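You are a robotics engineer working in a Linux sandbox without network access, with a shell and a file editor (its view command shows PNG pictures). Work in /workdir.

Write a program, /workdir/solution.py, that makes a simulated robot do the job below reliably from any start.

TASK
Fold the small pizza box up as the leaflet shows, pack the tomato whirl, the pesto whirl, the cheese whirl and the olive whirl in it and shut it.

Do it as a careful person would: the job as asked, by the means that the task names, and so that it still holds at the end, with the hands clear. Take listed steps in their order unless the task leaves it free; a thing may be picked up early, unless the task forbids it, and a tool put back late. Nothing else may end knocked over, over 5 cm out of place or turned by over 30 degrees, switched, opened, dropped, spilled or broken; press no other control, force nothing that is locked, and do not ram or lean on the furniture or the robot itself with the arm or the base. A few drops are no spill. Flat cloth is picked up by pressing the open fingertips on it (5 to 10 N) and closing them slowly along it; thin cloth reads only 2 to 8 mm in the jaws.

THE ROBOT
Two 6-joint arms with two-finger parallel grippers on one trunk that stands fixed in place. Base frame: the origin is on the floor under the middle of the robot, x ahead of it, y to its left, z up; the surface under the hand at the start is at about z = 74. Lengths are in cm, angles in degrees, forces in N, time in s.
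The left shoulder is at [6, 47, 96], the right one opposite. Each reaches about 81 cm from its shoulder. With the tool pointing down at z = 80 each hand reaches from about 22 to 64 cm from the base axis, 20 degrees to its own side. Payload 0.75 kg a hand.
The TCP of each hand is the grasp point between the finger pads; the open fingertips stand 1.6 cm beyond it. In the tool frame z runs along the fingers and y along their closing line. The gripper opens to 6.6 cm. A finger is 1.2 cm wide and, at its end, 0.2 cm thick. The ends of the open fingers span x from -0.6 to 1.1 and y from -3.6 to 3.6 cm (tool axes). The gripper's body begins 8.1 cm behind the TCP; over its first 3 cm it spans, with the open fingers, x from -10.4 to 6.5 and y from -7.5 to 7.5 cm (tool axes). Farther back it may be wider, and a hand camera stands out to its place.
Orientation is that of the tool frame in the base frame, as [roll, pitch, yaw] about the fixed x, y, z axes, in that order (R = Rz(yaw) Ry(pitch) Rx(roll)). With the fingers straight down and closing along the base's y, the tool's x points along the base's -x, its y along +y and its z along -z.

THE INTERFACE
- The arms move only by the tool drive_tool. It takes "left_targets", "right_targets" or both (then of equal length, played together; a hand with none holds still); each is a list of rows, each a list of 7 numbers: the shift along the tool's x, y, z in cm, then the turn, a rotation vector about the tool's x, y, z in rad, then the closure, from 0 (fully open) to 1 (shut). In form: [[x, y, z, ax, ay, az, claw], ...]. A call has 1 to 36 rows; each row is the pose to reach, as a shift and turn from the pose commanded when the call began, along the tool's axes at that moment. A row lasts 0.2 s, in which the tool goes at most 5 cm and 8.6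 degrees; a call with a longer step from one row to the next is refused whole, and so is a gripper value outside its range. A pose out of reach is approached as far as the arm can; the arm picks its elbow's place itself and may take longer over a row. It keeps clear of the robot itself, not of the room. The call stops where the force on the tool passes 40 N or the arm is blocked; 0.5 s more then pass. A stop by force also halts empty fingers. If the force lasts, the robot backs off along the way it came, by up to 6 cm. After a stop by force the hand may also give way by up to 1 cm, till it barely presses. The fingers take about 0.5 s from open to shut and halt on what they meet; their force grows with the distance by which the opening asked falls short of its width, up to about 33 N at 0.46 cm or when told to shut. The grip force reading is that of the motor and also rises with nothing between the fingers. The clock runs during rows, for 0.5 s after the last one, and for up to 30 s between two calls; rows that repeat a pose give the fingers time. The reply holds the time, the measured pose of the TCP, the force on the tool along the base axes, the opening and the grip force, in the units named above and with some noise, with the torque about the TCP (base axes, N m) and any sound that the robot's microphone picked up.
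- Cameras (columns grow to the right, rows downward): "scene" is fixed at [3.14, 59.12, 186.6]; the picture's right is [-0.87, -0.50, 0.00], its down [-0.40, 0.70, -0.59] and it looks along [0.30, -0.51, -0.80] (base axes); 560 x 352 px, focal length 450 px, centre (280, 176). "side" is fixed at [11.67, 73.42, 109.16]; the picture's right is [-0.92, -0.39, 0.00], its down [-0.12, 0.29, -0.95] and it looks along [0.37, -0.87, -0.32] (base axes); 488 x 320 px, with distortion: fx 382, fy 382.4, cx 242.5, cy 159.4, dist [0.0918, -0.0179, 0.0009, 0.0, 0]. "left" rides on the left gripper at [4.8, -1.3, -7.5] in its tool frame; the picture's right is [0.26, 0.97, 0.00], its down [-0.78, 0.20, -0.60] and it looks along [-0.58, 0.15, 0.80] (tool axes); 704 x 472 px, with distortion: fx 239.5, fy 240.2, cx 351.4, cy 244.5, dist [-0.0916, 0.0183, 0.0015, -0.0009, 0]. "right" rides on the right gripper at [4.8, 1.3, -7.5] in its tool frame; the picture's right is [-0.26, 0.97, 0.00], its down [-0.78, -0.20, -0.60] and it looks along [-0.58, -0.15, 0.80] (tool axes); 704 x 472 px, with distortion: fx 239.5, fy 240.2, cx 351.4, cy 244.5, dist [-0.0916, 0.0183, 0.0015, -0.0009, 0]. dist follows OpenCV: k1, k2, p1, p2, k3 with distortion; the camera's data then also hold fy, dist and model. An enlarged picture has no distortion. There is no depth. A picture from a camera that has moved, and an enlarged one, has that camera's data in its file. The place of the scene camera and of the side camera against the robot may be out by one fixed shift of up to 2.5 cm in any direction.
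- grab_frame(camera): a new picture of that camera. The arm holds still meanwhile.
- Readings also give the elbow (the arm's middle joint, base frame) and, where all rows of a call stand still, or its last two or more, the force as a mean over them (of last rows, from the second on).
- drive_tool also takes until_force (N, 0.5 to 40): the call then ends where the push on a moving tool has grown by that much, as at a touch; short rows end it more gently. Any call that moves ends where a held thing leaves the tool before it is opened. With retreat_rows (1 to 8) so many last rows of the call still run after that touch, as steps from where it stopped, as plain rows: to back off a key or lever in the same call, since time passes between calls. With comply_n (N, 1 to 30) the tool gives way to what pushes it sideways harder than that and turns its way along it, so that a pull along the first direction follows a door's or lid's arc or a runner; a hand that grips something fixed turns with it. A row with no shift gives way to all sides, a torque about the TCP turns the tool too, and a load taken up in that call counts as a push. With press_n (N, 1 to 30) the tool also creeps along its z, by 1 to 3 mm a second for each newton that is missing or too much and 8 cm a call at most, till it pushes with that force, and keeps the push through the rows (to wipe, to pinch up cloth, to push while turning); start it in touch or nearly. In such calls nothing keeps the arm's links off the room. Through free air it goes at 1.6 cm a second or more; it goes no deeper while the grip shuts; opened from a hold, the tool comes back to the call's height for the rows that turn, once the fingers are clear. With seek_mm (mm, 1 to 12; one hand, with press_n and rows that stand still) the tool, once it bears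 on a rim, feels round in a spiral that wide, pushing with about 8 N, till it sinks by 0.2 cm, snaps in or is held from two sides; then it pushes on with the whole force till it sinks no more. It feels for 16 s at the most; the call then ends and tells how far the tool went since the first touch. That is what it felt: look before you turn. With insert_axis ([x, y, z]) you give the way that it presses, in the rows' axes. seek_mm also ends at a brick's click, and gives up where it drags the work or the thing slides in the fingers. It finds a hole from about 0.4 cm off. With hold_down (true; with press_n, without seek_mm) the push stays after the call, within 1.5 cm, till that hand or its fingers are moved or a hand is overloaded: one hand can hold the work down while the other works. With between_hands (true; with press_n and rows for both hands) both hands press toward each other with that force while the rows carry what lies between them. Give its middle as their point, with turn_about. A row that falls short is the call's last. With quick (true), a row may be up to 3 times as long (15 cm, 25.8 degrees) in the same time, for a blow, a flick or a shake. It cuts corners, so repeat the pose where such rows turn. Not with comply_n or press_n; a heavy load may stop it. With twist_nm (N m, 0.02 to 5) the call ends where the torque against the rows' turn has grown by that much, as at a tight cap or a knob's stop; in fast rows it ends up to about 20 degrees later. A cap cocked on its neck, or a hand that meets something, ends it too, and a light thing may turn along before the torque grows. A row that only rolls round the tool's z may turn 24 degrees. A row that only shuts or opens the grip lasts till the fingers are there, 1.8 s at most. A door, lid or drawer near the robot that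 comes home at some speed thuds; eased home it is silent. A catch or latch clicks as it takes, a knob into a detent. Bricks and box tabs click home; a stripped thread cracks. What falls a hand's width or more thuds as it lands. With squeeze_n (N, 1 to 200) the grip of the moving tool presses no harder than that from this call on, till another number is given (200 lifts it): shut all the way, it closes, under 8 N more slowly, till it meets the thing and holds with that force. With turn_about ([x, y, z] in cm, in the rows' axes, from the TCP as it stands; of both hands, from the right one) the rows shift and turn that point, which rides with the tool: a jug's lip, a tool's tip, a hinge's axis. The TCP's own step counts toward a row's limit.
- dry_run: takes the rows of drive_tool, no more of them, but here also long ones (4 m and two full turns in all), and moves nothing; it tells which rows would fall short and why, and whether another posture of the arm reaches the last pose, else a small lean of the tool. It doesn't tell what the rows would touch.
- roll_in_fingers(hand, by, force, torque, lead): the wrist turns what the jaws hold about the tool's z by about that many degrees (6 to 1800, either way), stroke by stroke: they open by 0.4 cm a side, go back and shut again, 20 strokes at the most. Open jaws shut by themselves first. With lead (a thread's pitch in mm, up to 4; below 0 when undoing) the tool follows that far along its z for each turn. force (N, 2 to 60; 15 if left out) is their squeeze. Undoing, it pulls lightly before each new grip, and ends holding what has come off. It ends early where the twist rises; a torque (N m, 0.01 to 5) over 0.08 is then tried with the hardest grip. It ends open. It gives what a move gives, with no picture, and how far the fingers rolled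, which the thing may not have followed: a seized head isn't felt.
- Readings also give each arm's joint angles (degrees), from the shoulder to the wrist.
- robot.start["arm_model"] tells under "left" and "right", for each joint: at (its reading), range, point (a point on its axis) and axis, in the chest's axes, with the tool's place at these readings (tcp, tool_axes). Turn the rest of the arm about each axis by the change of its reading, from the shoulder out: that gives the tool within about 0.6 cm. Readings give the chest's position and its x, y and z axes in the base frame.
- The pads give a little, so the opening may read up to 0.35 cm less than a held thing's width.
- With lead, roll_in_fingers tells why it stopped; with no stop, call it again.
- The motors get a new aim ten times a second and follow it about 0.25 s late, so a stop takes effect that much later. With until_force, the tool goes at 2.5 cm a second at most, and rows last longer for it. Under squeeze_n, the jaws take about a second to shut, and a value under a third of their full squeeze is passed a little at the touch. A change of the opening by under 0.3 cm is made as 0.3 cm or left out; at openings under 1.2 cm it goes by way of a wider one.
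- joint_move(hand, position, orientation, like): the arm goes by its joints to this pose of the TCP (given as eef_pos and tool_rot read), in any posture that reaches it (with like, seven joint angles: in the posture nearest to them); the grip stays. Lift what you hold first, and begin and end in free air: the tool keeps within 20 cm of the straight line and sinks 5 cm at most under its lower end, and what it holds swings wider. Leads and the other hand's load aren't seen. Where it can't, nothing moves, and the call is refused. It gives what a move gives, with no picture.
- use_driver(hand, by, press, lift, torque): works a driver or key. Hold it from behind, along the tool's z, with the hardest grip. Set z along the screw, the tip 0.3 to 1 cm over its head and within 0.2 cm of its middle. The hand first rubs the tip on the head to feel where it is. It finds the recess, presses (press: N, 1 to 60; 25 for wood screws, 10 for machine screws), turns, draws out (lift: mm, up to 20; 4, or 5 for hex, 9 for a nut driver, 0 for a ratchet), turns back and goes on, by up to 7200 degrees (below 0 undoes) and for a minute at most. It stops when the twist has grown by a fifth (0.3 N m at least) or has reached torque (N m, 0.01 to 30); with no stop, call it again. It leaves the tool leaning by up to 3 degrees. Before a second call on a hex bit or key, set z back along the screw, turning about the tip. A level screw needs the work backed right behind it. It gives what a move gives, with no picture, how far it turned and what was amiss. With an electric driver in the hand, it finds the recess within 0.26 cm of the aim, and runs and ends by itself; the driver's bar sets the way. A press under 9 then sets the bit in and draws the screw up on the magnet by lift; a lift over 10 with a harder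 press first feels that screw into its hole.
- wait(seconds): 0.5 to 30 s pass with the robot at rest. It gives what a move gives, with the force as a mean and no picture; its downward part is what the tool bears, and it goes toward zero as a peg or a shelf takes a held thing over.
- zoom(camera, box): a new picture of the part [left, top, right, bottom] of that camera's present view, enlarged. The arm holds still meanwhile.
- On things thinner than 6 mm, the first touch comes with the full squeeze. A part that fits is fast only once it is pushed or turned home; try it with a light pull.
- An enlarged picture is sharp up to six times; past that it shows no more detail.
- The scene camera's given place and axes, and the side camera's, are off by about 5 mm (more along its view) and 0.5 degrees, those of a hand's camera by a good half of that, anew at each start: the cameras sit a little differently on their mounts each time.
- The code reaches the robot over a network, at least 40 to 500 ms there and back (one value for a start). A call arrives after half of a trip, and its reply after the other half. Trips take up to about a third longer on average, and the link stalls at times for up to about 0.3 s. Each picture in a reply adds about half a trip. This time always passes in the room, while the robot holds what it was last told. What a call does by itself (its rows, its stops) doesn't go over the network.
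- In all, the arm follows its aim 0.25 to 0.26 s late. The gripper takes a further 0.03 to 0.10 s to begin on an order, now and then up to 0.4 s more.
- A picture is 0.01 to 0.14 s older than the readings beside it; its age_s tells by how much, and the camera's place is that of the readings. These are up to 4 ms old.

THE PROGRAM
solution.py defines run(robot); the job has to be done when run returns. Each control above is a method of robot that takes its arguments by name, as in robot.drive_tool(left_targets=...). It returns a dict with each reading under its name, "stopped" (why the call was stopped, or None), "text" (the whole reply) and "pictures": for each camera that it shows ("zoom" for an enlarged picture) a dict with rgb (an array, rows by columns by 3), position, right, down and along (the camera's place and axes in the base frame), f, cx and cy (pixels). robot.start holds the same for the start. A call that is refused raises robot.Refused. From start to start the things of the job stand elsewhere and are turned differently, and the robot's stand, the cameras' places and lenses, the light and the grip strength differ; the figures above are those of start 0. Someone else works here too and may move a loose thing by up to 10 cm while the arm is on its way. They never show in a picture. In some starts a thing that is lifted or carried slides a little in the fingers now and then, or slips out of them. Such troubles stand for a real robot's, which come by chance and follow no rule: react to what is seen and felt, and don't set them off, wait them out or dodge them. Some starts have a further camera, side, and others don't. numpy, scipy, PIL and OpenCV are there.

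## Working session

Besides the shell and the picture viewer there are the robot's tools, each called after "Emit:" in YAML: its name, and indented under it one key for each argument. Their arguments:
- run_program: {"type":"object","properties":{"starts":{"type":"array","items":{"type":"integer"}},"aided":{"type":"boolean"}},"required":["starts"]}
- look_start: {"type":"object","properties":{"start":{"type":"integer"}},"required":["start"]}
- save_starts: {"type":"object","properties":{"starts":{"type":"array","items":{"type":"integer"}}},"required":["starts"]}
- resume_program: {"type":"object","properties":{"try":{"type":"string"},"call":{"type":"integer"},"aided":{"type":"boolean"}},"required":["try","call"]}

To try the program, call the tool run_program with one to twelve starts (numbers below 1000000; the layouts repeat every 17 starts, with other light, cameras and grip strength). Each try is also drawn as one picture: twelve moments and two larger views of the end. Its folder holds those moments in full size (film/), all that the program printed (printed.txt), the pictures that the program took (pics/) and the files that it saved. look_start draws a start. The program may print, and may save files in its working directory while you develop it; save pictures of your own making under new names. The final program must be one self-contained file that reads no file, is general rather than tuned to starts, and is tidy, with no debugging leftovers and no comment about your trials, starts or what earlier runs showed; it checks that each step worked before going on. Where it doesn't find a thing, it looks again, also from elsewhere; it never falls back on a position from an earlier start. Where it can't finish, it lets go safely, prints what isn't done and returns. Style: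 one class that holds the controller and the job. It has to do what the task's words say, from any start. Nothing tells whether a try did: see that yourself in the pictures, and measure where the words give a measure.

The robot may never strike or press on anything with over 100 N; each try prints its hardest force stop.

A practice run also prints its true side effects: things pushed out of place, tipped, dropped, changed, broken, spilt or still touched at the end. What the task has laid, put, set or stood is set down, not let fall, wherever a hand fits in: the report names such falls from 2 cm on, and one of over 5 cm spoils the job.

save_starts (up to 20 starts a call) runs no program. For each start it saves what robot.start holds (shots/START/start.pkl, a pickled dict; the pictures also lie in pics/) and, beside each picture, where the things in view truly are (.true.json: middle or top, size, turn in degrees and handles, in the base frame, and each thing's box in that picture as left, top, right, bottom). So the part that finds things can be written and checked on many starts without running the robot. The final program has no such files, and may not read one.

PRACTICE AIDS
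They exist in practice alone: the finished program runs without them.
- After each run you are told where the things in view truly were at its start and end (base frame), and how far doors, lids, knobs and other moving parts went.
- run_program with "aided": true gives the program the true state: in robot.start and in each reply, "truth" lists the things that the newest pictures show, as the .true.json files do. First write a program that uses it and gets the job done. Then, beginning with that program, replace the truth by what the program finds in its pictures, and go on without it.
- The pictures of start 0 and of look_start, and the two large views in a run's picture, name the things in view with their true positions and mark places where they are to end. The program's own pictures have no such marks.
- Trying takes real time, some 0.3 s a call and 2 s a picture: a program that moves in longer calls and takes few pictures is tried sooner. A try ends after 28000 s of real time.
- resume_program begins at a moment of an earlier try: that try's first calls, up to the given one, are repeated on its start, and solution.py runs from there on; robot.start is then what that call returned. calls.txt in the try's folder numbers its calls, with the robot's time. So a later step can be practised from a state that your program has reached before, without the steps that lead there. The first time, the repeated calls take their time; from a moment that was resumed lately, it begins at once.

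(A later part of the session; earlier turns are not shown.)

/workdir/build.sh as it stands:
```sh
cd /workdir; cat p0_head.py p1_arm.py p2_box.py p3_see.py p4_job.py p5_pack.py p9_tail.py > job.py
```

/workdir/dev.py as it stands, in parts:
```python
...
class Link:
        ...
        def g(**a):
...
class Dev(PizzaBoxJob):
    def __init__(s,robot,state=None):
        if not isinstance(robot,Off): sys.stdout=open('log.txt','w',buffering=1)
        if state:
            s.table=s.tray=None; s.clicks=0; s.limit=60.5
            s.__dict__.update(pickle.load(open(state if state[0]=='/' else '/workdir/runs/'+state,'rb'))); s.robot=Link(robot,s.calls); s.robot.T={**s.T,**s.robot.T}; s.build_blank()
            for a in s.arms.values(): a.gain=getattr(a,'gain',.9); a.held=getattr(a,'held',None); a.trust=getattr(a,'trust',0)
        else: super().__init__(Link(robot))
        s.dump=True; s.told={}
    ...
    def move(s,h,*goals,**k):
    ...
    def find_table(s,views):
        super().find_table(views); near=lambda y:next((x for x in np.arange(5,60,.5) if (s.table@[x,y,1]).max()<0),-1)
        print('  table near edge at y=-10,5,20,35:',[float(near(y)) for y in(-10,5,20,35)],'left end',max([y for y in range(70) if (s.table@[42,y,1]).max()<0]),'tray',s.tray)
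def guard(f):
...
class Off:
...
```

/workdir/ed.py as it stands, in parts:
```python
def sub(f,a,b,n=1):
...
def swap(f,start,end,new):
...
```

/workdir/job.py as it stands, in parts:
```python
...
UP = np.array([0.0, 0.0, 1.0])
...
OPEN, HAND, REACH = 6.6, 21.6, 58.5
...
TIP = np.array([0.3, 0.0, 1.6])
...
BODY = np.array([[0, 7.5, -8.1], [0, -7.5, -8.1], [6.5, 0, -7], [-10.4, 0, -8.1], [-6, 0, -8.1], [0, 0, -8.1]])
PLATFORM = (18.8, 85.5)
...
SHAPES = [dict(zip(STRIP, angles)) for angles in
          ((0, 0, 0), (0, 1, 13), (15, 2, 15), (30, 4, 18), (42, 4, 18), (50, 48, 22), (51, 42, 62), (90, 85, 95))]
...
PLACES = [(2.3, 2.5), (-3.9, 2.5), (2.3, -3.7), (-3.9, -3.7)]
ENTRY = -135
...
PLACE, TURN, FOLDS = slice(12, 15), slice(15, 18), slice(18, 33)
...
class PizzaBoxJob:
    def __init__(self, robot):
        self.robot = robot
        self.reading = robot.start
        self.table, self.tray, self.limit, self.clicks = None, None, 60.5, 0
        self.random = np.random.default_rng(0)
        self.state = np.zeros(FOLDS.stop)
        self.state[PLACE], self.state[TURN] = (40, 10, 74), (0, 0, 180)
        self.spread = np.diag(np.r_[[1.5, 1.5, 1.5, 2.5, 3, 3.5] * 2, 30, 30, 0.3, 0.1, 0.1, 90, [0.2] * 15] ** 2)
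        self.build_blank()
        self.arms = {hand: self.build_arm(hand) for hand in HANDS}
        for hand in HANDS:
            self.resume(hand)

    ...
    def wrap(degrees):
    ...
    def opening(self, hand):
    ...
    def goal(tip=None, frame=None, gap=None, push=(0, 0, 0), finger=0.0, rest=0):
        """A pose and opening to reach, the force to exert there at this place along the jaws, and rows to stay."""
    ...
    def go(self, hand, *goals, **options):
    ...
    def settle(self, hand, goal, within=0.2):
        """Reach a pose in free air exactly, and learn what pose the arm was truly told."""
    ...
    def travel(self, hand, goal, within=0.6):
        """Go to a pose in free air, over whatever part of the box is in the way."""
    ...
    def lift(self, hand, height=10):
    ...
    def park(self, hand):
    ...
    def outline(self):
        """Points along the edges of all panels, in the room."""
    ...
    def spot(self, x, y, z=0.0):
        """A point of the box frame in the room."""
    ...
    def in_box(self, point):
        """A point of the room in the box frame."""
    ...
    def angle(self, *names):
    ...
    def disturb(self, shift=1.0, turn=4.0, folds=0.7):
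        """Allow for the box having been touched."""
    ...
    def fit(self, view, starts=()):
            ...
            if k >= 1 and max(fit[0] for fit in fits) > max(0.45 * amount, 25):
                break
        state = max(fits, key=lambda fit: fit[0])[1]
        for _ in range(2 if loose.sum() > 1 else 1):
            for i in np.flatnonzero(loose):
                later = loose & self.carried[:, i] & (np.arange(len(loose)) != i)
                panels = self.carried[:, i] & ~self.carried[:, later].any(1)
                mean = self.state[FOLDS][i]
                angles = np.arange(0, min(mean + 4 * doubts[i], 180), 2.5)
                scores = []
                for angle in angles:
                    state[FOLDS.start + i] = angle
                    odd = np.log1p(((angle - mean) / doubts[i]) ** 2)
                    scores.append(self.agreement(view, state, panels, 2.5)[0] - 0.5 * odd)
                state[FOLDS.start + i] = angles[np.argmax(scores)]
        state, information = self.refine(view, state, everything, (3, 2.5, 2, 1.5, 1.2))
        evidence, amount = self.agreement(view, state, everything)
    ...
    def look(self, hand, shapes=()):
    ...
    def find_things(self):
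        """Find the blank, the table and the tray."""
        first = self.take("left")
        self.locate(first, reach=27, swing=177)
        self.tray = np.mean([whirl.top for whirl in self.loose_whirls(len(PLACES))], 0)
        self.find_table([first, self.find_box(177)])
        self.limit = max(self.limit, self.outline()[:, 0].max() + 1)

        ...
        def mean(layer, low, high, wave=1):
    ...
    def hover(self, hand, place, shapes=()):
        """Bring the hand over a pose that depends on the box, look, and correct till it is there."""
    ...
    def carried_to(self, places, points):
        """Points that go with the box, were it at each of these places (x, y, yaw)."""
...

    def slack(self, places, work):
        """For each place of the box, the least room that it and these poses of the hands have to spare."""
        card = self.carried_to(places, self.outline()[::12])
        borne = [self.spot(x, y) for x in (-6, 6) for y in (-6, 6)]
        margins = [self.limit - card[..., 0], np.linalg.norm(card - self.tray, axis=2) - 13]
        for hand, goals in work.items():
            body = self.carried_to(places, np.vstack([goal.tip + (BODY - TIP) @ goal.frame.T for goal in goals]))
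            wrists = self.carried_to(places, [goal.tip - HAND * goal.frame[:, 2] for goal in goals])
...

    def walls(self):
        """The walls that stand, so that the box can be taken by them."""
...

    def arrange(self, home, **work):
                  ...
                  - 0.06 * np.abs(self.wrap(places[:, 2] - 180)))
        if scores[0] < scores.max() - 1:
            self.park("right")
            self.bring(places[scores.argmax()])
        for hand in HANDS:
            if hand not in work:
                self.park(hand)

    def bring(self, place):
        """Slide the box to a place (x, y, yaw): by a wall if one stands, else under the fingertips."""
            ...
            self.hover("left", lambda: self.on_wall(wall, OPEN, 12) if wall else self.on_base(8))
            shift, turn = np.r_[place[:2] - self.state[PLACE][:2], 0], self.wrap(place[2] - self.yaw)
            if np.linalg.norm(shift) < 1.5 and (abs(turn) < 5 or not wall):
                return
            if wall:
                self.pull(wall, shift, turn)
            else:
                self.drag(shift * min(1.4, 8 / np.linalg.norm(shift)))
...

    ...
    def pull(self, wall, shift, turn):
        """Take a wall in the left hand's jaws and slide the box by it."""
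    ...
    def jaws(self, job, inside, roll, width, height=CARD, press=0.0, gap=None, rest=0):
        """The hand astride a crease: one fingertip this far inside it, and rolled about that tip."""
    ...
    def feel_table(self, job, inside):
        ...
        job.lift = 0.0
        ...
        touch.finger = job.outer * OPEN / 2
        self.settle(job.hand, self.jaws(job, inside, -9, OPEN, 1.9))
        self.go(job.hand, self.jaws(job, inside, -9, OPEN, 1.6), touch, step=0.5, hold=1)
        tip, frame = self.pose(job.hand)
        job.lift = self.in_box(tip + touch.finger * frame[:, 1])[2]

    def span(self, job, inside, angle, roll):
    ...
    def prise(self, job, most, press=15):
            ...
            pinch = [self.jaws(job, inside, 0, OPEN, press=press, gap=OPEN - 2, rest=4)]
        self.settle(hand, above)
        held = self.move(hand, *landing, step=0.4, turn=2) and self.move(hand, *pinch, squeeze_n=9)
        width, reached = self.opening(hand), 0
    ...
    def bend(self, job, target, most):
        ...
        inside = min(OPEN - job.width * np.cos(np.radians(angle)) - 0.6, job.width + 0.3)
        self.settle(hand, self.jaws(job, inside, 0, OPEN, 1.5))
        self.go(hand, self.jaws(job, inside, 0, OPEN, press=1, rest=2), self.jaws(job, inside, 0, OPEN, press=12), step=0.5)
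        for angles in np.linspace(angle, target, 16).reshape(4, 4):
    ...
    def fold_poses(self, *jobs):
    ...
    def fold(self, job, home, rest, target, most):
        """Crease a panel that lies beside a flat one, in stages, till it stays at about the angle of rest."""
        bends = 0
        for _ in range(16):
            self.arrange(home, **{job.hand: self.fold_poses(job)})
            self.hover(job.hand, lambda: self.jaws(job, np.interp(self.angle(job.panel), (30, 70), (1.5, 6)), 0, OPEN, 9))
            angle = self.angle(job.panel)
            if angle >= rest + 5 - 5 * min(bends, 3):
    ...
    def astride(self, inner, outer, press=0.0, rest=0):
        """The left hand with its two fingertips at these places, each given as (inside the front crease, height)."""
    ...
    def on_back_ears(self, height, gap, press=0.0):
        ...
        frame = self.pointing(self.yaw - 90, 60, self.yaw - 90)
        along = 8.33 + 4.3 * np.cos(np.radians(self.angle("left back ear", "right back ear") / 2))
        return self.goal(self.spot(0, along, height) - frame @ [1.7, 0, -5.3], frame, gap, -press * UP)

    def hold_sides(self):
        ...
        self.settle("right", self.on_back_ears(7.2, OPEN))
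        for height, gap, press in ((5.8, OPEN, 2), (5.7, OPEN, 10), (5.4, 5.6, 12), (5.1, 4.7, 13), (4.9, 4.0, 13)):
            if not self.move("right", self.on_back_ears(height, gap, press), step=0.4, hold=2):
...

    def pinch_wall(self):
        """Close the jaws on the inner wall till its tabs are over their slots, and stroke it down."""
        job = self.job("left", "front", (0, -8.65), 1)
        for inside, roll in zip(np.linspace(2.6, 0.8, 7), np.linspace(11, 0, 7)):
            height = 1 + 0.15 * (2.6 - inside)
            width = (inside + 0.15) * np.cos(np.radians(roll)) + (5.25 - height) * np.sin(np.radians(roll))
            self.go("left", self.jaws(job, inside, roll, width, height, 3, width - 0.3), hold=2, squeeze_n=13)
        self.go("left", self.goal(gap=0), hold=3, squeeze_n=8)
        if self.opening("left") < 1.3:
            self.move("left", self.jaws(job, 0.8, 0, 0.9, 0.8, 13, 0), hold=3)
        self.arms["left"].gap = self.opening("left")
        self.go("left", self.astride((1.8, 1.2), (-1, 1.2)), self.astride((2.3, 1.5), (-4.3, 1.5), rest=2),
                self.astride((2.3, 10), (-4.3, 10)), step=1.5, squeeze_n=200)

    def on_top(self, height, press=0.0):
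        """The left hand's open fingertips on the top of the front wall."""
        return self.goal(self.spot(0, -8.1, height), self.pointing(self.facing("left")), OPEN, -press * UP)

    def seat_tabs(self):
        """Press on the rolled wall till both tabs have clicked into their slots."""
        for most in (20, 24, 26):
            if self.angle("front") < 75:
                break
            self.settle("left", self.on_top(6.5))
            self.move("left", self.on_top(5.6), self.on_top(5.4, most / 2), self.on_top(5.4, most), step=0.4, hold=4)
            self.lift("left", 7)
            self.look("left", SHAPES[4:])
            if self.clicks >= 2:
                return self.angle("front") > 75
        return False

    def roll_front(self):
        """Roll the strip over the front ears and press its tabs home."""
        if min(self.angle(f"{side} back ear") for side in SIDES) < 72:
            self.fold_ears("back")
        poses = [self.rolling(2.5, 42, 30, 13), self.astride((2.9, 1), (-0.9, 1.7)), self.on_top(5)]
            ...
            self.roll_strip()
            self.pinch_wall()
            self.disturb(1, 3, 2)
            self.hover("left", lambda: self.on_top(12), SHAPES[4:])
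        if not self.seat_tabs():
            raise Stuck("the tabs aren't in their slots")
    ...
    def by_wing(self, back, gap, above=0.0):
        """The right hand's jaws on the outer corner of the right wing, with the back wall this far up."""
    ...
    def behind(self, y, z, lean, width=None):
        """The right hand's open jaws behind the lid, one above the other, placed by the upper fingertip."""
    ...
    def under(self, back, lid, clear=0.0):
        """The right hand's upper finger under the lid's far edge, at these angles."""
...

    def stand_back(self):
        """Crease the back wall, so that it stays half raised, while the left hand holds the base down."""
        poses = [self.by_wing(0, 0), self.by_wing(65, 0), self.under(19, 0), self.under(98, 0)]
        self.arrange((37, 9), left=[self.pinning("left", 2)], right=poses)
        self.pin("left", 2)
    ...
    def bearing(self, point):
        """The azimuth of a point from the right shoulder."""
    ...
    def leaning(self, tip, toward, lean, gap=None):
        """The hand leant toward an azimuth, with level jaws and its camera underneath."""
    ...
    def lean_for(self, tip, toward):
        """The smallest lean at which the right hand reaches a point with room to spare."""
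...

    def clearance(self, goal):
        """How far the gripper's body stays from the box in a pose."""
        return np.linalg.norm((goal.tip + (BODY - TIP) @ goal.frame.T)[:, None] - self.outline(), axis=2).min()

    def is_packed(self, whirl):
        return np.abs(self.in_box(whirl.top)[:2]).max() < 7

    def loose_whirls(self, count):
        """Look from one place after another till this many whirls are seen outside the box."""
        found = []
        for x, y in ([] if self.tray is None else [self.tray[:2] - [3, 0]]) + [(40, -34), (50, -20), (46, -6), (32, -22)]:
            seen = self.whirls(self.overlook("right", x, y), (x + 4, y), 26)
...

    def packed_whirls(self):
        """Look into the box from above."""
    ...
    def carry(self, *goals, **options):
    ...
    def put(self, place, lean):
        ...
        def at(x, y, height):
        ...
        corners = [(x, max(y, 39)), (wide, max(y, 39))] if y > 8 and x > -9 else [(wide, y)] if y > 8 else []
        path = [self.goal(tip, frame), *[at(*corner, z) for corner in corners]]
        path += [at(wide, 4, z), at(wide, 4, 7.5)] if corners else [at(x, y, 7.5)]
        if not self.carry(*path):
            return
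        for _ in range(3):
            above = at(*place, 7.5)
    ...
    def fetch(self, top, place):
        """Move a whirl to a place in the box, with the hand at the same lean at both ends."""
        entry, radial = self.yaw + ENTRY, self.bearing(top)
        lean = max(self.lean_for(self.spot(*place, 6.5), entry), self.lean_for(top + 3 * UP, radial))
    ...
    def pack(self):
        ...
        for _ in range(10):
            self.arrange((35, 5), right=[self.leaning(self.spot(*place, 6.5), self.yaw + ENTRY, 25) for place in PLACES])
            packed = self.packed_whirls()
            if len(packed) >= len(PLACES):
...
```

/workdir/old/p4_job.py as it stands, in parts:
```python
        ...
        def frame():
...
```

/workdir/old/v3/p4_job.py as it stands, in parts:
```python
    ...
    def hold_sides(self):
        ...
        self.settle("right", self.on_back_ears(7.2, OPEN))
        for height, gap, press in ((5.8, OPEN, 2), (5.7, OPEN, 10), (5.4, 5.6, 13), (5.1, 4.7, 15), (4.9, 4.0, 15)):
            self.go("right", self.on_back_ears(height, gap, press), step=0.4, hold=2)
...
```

View /workdir/pics/m.png

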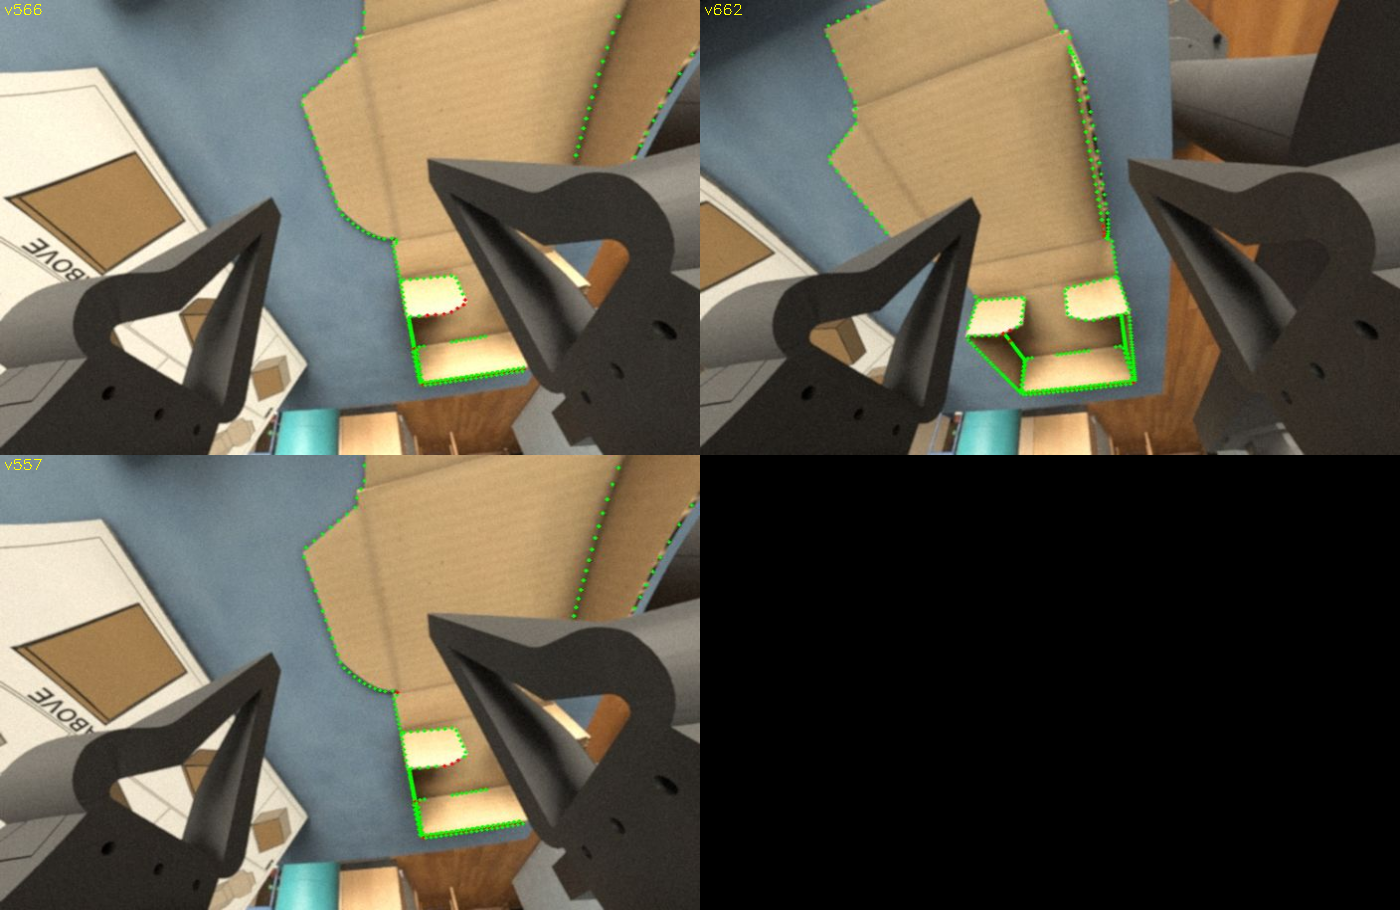

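```bash
cd /workdir && cat > /tmp/ed3.py <<'EOF'
import sys; sys.path.insert(0,'/workdir')
from ed import *
P='p4_job.py'
sub(P,"""        self.settle(job.hand, self.jaws(job, inside, -9, OPEN, 1.9))
""","""        self.travel(job.hand, self.jaws(job, inside, -9, OPEN, 1.9), 0.2)
""")
sub(P,"""        job.lift = self.in_box(tip + touch.finger * frame[:, 1])[2]
""","""        height = self.in_box(tip + touch.finger * frame[:, 1])[2]
        job.lift = height if abs(height) < 0.4 else 0.0
""")
sub(P,"        self.settle(hand, above)\n","        self.travel(hand, above, 0.2)\n")
sub(P,"        self.settle(hand, self.jaws(job, inside, 0, OPEN, 1.5))\n","        self.travel(hand, self.jaws(job, inside, 0, OPEN, 1.5), 0.2)\n")
sub(P,"""        bends = 0
        for _ in range(16):
            self.arrange(home, **{job.hand: self.fold_poses(job)})
            self.hover(job.hand, lambda: self.jaws(job, np.interp(self.angle(job.panel), (30, 70), (1.5, 6)), 0, OPEN, 9))
""","""        bends, angle = 0, self.angle(job.panel)
        for _ in range(16):
            self.arrange(home, **{job.hand: self.fold_poses(job)})
            outlook = 9 if angle < 27 else np.interp(self.angle(job.panel), (35, 70), (1.5, 6))
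            self.hover(job.hand, lambda: self.jaws(job, outlook, 0, OPEN, 9))
""")
sub(P,"""        if scores[0] < scores.max() - 1:
            self.park("right")
            self.bring(places[scores.argmax()])
""","""        best = places[scores.argmax()]
        if scores[0] < scores.max() - 1 and not self.is_at(best):
            self.park("right")
            self.bring(best)
""")
sub(P,"""    def bring(self, place):""","""    def is_at(self, place):
        turned = abs(self.wrap(place[2] - self.yaw)) > 5 and self.walls()
        return np.linalg.norm(place[:2] - self.state[PLACE][:2]) < 1.5 and not turned

    def bring(self, place):""")
sub(P,"""            shift, turn = np.r_[place[:2] - self.state[PLACE][:2], 0], self.wrap(place[2] - self.yaw)
            if np.linalg.norm(shift) < 1.5 and (abs(turn) < 5 or not wall):
                return
            if wall:
                self.pull(wall, shift, turn)
""","""            if self.is_at(place):
                return
            shift = np.r_[place[:2] - self.state[PLACE][:2], 0]
            if wall:
                self.pull(wall, shift, self.wrap(place[2] - self.yaw))
""")
sub('p3_see.py',"min(mean + 4 * doubts[i], 180)","min(mean + 4 * doubts[i], 110)")
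sub(P,"(5.4, 5.6, 12), (5.1, 4.7, 13), (4.9, 4.0, 13)):","(5.4, 5.6, 13), (5.1, 4.7, 15), (4.9, 4.0, 15)):")
sub(P,"self.goal(push=-8*UP)".replace("-8*UP","-8 * UP"),"self.goal(push=-11 * UP)")
sub(P,"""        along = 8.33 + 4.3 * np.cos(np.radians(self.angle("left back ear", "right back ear") / 2))
""","""        along = 8.33 + 4.3 * np.cos(np.radians(np.clip(self.angle("left back ear", "right back ear") / 2, 70, 92)))
""")
swap(P,"    def pinch_wall(self):","    def on_top(self",'''    def pinch_wall(self):
        """Close the jaws on the inner wall, little by little, while they turn upright."""
        job = self.job("left", "front", (0, -8.65), 1)
        for inside, roll in zip(np.linspace(2.6, 0.8, 7), np.linspace(11, 0, 7)):
            height = 1 + 0.1 * (2.6 - inside)
            width = (inside + 0.15) * np.cos(np.radians(roll)) + (5.25 - height) * np.sin(np.radians(roll))
            self.go("left", self.jaws(job, inside, roll, width, height, 3, width - 0.3), hold=2, squeeze_n=20)

    def stroke_wall(self):
        """Squeeze the inner wall till its tabs are over their slots, stroke it down and let go."""
        self.go("left", self.goal(gap=0), hold=4, squeeze_n=30)
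        self.go("left", self.goal(gap=0), hold=2, squeeze_n=8)
        if self.opening("left") < 1.3:
            self.move("left", self.jaws(self.job("left", "front", (0, -8.65), 1), 0.8, 0, 0.9, 0.8, 13, 0), hold=3)
        self.arms["left"].gap = self.opening("left")
        self.go("left", self.astride((1.8, 1.2), (-1, 1.2)), self.astride((2.3, 1.5), (-4.3, 1.5), rest=2),
                self.astride((2.3, 10), (-4.3, 10)), step=1.5, squeeze_n=200)
        self.disturb(1, 3, 2)
        self.hover("left", lambda: self.on_top(12), SHAPES[4:])

''')
swap(P,"    def seat_tabs(self):","    def roll_front(self):",'''    def seat_tabs(self):
        """Press on the rolled wall till both tabs have clicked into their slots."""
        for most in (20, 24, 26):
            if self.angle("front") < 75:
                break
            self.travel("left", self.on_top(6.5), 0.2)
            self.move("left", self.on_top(5.6), self.on_top(5.4, most / 2), self.on_top(5.4, most), step=0.4, hold=4)
            self.lift("left", 7)
            self.look("left", SHAPES[4:])
            if self.clicks >= 2 or self.angle("front") < 75:
                return self.angle("front") > 75
            self.settle("left", self.astride((2.3, 6.5), (-1.5, 6.5)))
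            self.go("left", self.astride((2.3, 1.1), (-1.5, 1.1)), step=1)
            self.stroke_wall()
        return False

''')
sub(P,"""            self.pinch_wall()
            self.disturb(1, 3, 2)
            self.hover("left", lambda: self.on_top(12), SHAPES[4:])
""","""            self.pinch_wall()
            self.stroke_wall()
""")
# room for the whirls
swap(P,"    def slack(self, places, work):","    def walls(self):",'''    def off_whirls(self, points):
        """The level distance of each point from the nearest loose whirl."""
        return np.linalg.norm(points[..., None, :2] - self.loose[:, :2], axis=-1).min(-1)

    def slack(self, places, work):
        """For each place of the box, the least room that it and these poses of the hands have to spare."""
        card, level = self.carried_to(places, self.outline()[::6]), self.state[PLACE][2]
        borne = [self.spot(x, y) for x in (-6, 6) for y in (-6, 6)]
        margins = [self.limit - card[..., 0], self.off_whirls(card) - np.where(card[..., 2] > level + 8, 9, 7)]
        for hand, goals in work.items():
            body = self.carried_to(places, np.vstack([goal.tip + (BODY - TIP) @ goal.frame.T for goal in goals]))
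            wrists = self.carried_to(places, [goal.tip - HAND * goal.frame[:, 2] for goal in goals])
            reach = np.linalg.norm(wrists - self.arms[hand].points[1], axis=2)
            margins += [REACH - reach, reach - 28, (body[..., ::2] - PLATFORM).max(2),
                        np.where(body[..., 2] < level + 4, 2 * (self.off_whirls(body) - 6.5), 9)]
            borne += [goal.tip + goal.finger * goal.frame[:, 1] for goal in goals if goal.push.any()]
        beyond = self.carried_to(places, borne)[..., :2] @ self.table[:, :2].T + self.table[:, 2]
        return np.hstack(margins + [-1 - beyond.max(2)]).min(1)

''')
sub(P,"""        poses = [self.by_wing(0, 0), self.by_wing(65, 0), self.under(19, 0), self.under(98, 0)]
""","""        self.find_whirls()
        poses = [self.by_wing(0, 0), self.by_wing(65, 0), self.behind(31.5, 3.5, 55), self.under(15, 0, 1), self.under(98, 0)]
""")
sub('p0_head.py',"self.table, self.tray, self.limit","self.table, self.loose, self.limit")
sub('p3_see.py',"        self.tray = np.mean([whirl.top for whirl in self.loose_whirls(len(PLACES))], 0)\n","        self.find_whirls()\n")
Q='p5_pack.py'
sub(Q,"([] if self.tray is None else [self.tray[:2] - [3, 0]])","([] if self.loose is None else [self.loose.mean(0)[:2] - [3, 0]])")
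sub(Q,"    def packed_whirls(self):",'''    def find_whirls(self):
        self.loose = np.array([whirl.top for whirl in self.loose_whirls(len(PLACES))])

    def packed_whirls(self):''')
swap(Q,"    def clearance(self, goal):","    def is_packed",'''    def clearance(self, goal):
        """How far the gripper's body stays from the box in a pose; below zero where they might meet."""
        card = (self.outline() - goal.tip) @ goal.frame + TIP
        return np.maximum(BODY.min(0) - 20 * UP - card, card - BODY.max(0)).max(1).min()

''')
swap(Q,"        entry, radial = self.yaw + ENTRY, self.bearing(top)","        try:",'''        def merit(turn, lean):
            room = self.clearance(self.leaning(top - 1.6 * UP, turn, lean))
            return min(room, 2.5) - abs(self.wrap(turn - entry)) / 90 - lean / 20

        entry, radial = self.yaw + ENTRY, self.bearing(top)
        least = max(self.lean_for(self.spot(*place, 6.5), entry), self.lean_for(top + 3 * UP, radial))
        ways = [(turn, lean) for turn in radial + np.arange(-90, 91, 15) for lean in range(least, max(least, 25) + 1, 5)
                if self.lean_for(top + 3 * UP, turn) <= lean]
        turn, lean = max(ways, key=lambda way: merit(*way))
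''')
sub(Q,"""        path = [self.goal(tip, frame), *[at(*corner, z) for corner in corners]]
""","""        path = [self.goal(tip, frame), *[self.goal(self.spot(*corner, z), frame) for corner in corners[:1]],
                *[at(*corner, z) for corner in corners]]
""")
sub(Q,"""        if not self.carry(*path):
            return
""","""        self.disturb(0.5, 1.5)
        if not self.carry(*path):
            return
""")
sub(Q,"""            self.arrange((35, 5), right=[self.leaning(self.spot(*place, 6.5), self.yaw + ENTRY, 25) for place in PLACES])
""","""            self.arrange((35, 6), right=[self.leaning(self.spot(*place, 6.5), self.yaw + ENTRY, lean)
                                         for place, lean in zip(PLACES, (25, 25, 25, 35))])
""")
sub('dev.py',"s.table=s.tray=None","s.table=s.loose=None")
sub('dev.py',",'tray',s.tray)",",'tray',s.loose.mean(0))")
print('ok')
EOF
python3 /tmp/ed3.py && sh build.sh && grep -n "self.tray" job.py; cat > t5.py <<'EOF'
# offline: where arrange would put the box for stand_back / pack / shut
from dev import *
import glob,io,contextlib
class Done(Exception): pass
for f in sorted(glob.glob('runs/085*/s9.pkl')):
    n=int(f.split('start')[1].split('/')[0]); o=Off(n%17); out=[]
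    for st,step in (('s8','stand_back'),('s9','pack'),('s9','shut')):
        d=Dev(o,'/workdir/'+f.replace('s9',st)); d.loose=np.array([t['centre'] for t in o.start['truth'] if 'whirl' in t['name']])
        d.find_whirls=lambda:None; d.park=lambda h:None
        def arrange(home,**work):
            d.is_at=lambda p:False; got=[np.r_[d.state[12:14],d.yaw]]; d.bring=got.append
            d.state[13]+=30; 
            w={h:[d.goal(g.tip+[0,30,0],g.frame,g.gap,g.push,g.finger) for g in gs] for h,gs in work.items()}
            t=time.time(); PizzaBoxJob.arrange(d,home,**w); out.append(f"{step} {got[-1]} {d.slack(got[-1][None],w)[0]:.1f} ({time.time()-t:.1f}s)"); raise Done
        d.arrange=arrange
        try: getattr(d,step)()
        except Done: pass
    print(n,' | '.join(out))
EOF
python3 t5.py
```

```text
ok
1 stand_back [ 38.  13. 180.] 2.5 (1.6s) | pack [ 37.   8. 180.] 1.1 (0.9s) | shut [ 38.  10. 180.] 2.5 (0.8s)
10 stand_back [ 37.  11. 180.] 2.0 (1.1s) | pack [ 35.   8. 180.] 2.3 (0.7s) | shut [ 36.   8. 180.] 2.3 (0.9s)
12 stand_back [ 40.  11. 204.] 1.8 (0.9s) | pack [ 38.   8. 180.] 1.2 (0.8s) | shut [ 39.   8. 180.] 2.0 (1.1s)
14 stand_back [ 39.  12. 180.] 2.4 (1.0s) | pack [ 35.   6. 180.] 4.2 (1.1s) | shut [ 36.   7. 180.] 3.5 (0.8s)
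15 stand_back [ 37.   9. 180.] 3.0 (1.0s) | pack [ 36.   6. 180.] 2.5 (0.8s) | shut [ 36.   7. 180.] 3.2 (0.9s)
17 stand_back [ 37.   9. 180.] 3.0 (1.2s) | pack [ 35.   6. 180.] 3.7 (0.7s) | shut [ 36.   7. 180.] 3.5 (1.1s)
20 stand_back [ 37.  13. 180.] 2.1 (0.8s) | pack [ 33.   8. 180.] 2.1 (0.8s) | shut [ 35.   9. 180.] 2.1 (1.2s)
5 stand_back [ 38.  13. 192.] 2.0 (0.8s) | pack [ 35.   6. 180.] 3.6 (1.1s) | shut [ 36.   7. 180.] 3.5 (0.8s)
```

```bash
cd /workdir && cat build.sh go && sh build.sh && ./go 0 99 && cat solution.py && wc -l p*.py job.py && python3 -c "import job" && python3 -m pyflakes job.py | head
```

```text
cd /workdir; cat p0_head.py p1_arm.py p2_box.py p3_see.py p4_job.py p5_pack.py p9_tail.py > job.py
#!/bin/sh
# ./go a b [run/state] : write a dev solution that does steps a..b
cd /workdir; sh build.sh; python3 -c "import dev" || exit 1
cat > solution.py <<E
import sys
sys.path.insert(0,'/workdir')
from dev import *
@guard
def run(robot):
    d=Dev(robot${3:+,'$3.pkl'})
    $4
    d.do($1,$2)
E
[ -n "$3" ] && python3 -c "import pickle;print('call',pickle.load(open('/workdir/runs/$3.pkl','rb'))['calls'])"
true
import sys
sys.path.insert(0,'/workdir')
from dev import *
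@guard
def run(robot):
    d=Dev(robot)
    
    d.do(0,99)
   113 p0_head.py
   223 p1_arm.py
    99 p2_box.py
   353 p3_see.py
   674 p4_job.py
   192 p5_pack.py
     3 p9_tail.py
    21 ps.py
  1657 job.py
  3335 total
python3.13: No module named pyflakes
```

```bash
cd /workdir; cat st rl
```

```text
#!/bin/sh
# step summary of a run: ./st RUN
for d in /workdir/runs/$1*/; do echo $(basename $d) $(grep -E '^==' $d/log.txt | sed -E 's/== ([0-9]+) [^:]*: (ok|FAILED) t=([0-9]+).*/\1:\2@\3/' | sed 's/:ok//' | tr '\n' ' '); grep -E '^Trying|Error' $d/log.txt | cut -c11-120 | uniq -c; done
#!/bin/sh
# compact first roll attempt of each start of a run: ./rl RUN
for d in /workdir/runs/$1*/; do echo $d; awk '/== 4/{f=1} /== 5|Trying to roll/{if(f){print; exit}} f' $d/log.txt | python3 -c "
import sys,re
o=[]
for l in sys.stdin:
    if 'click' in l: o.append('CLICK')
    if l.startswith('== 4'): o.append(' '.join(re.findall(r'(?:fr|to|in|rs|ls)=\S+',l))+' >')
    elif l.startswith(('== 5','Trying')): o.append(l.strip()[-28:])
    elif re.match(r'\s+\d+ (roll_strip|pinch_wall|roll_front|seat_tabs)',l):
        a=l.split('|'); w=a[0].split(); o.append(w[1][0]+('!' if 'STOP' in l else '')+'['+' '.join(re.findall(r'(?:fr|to|in)=\S+|tilt\d+',a[1])).replace('=','')+']')
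    elif ' look ' in l and 'fr=' in l: o.append('L('+' '.join(re.findall(r'(?:fr|to|in)=(\S+)',l))+')')
print('  ',' '.join(o))"; done
```

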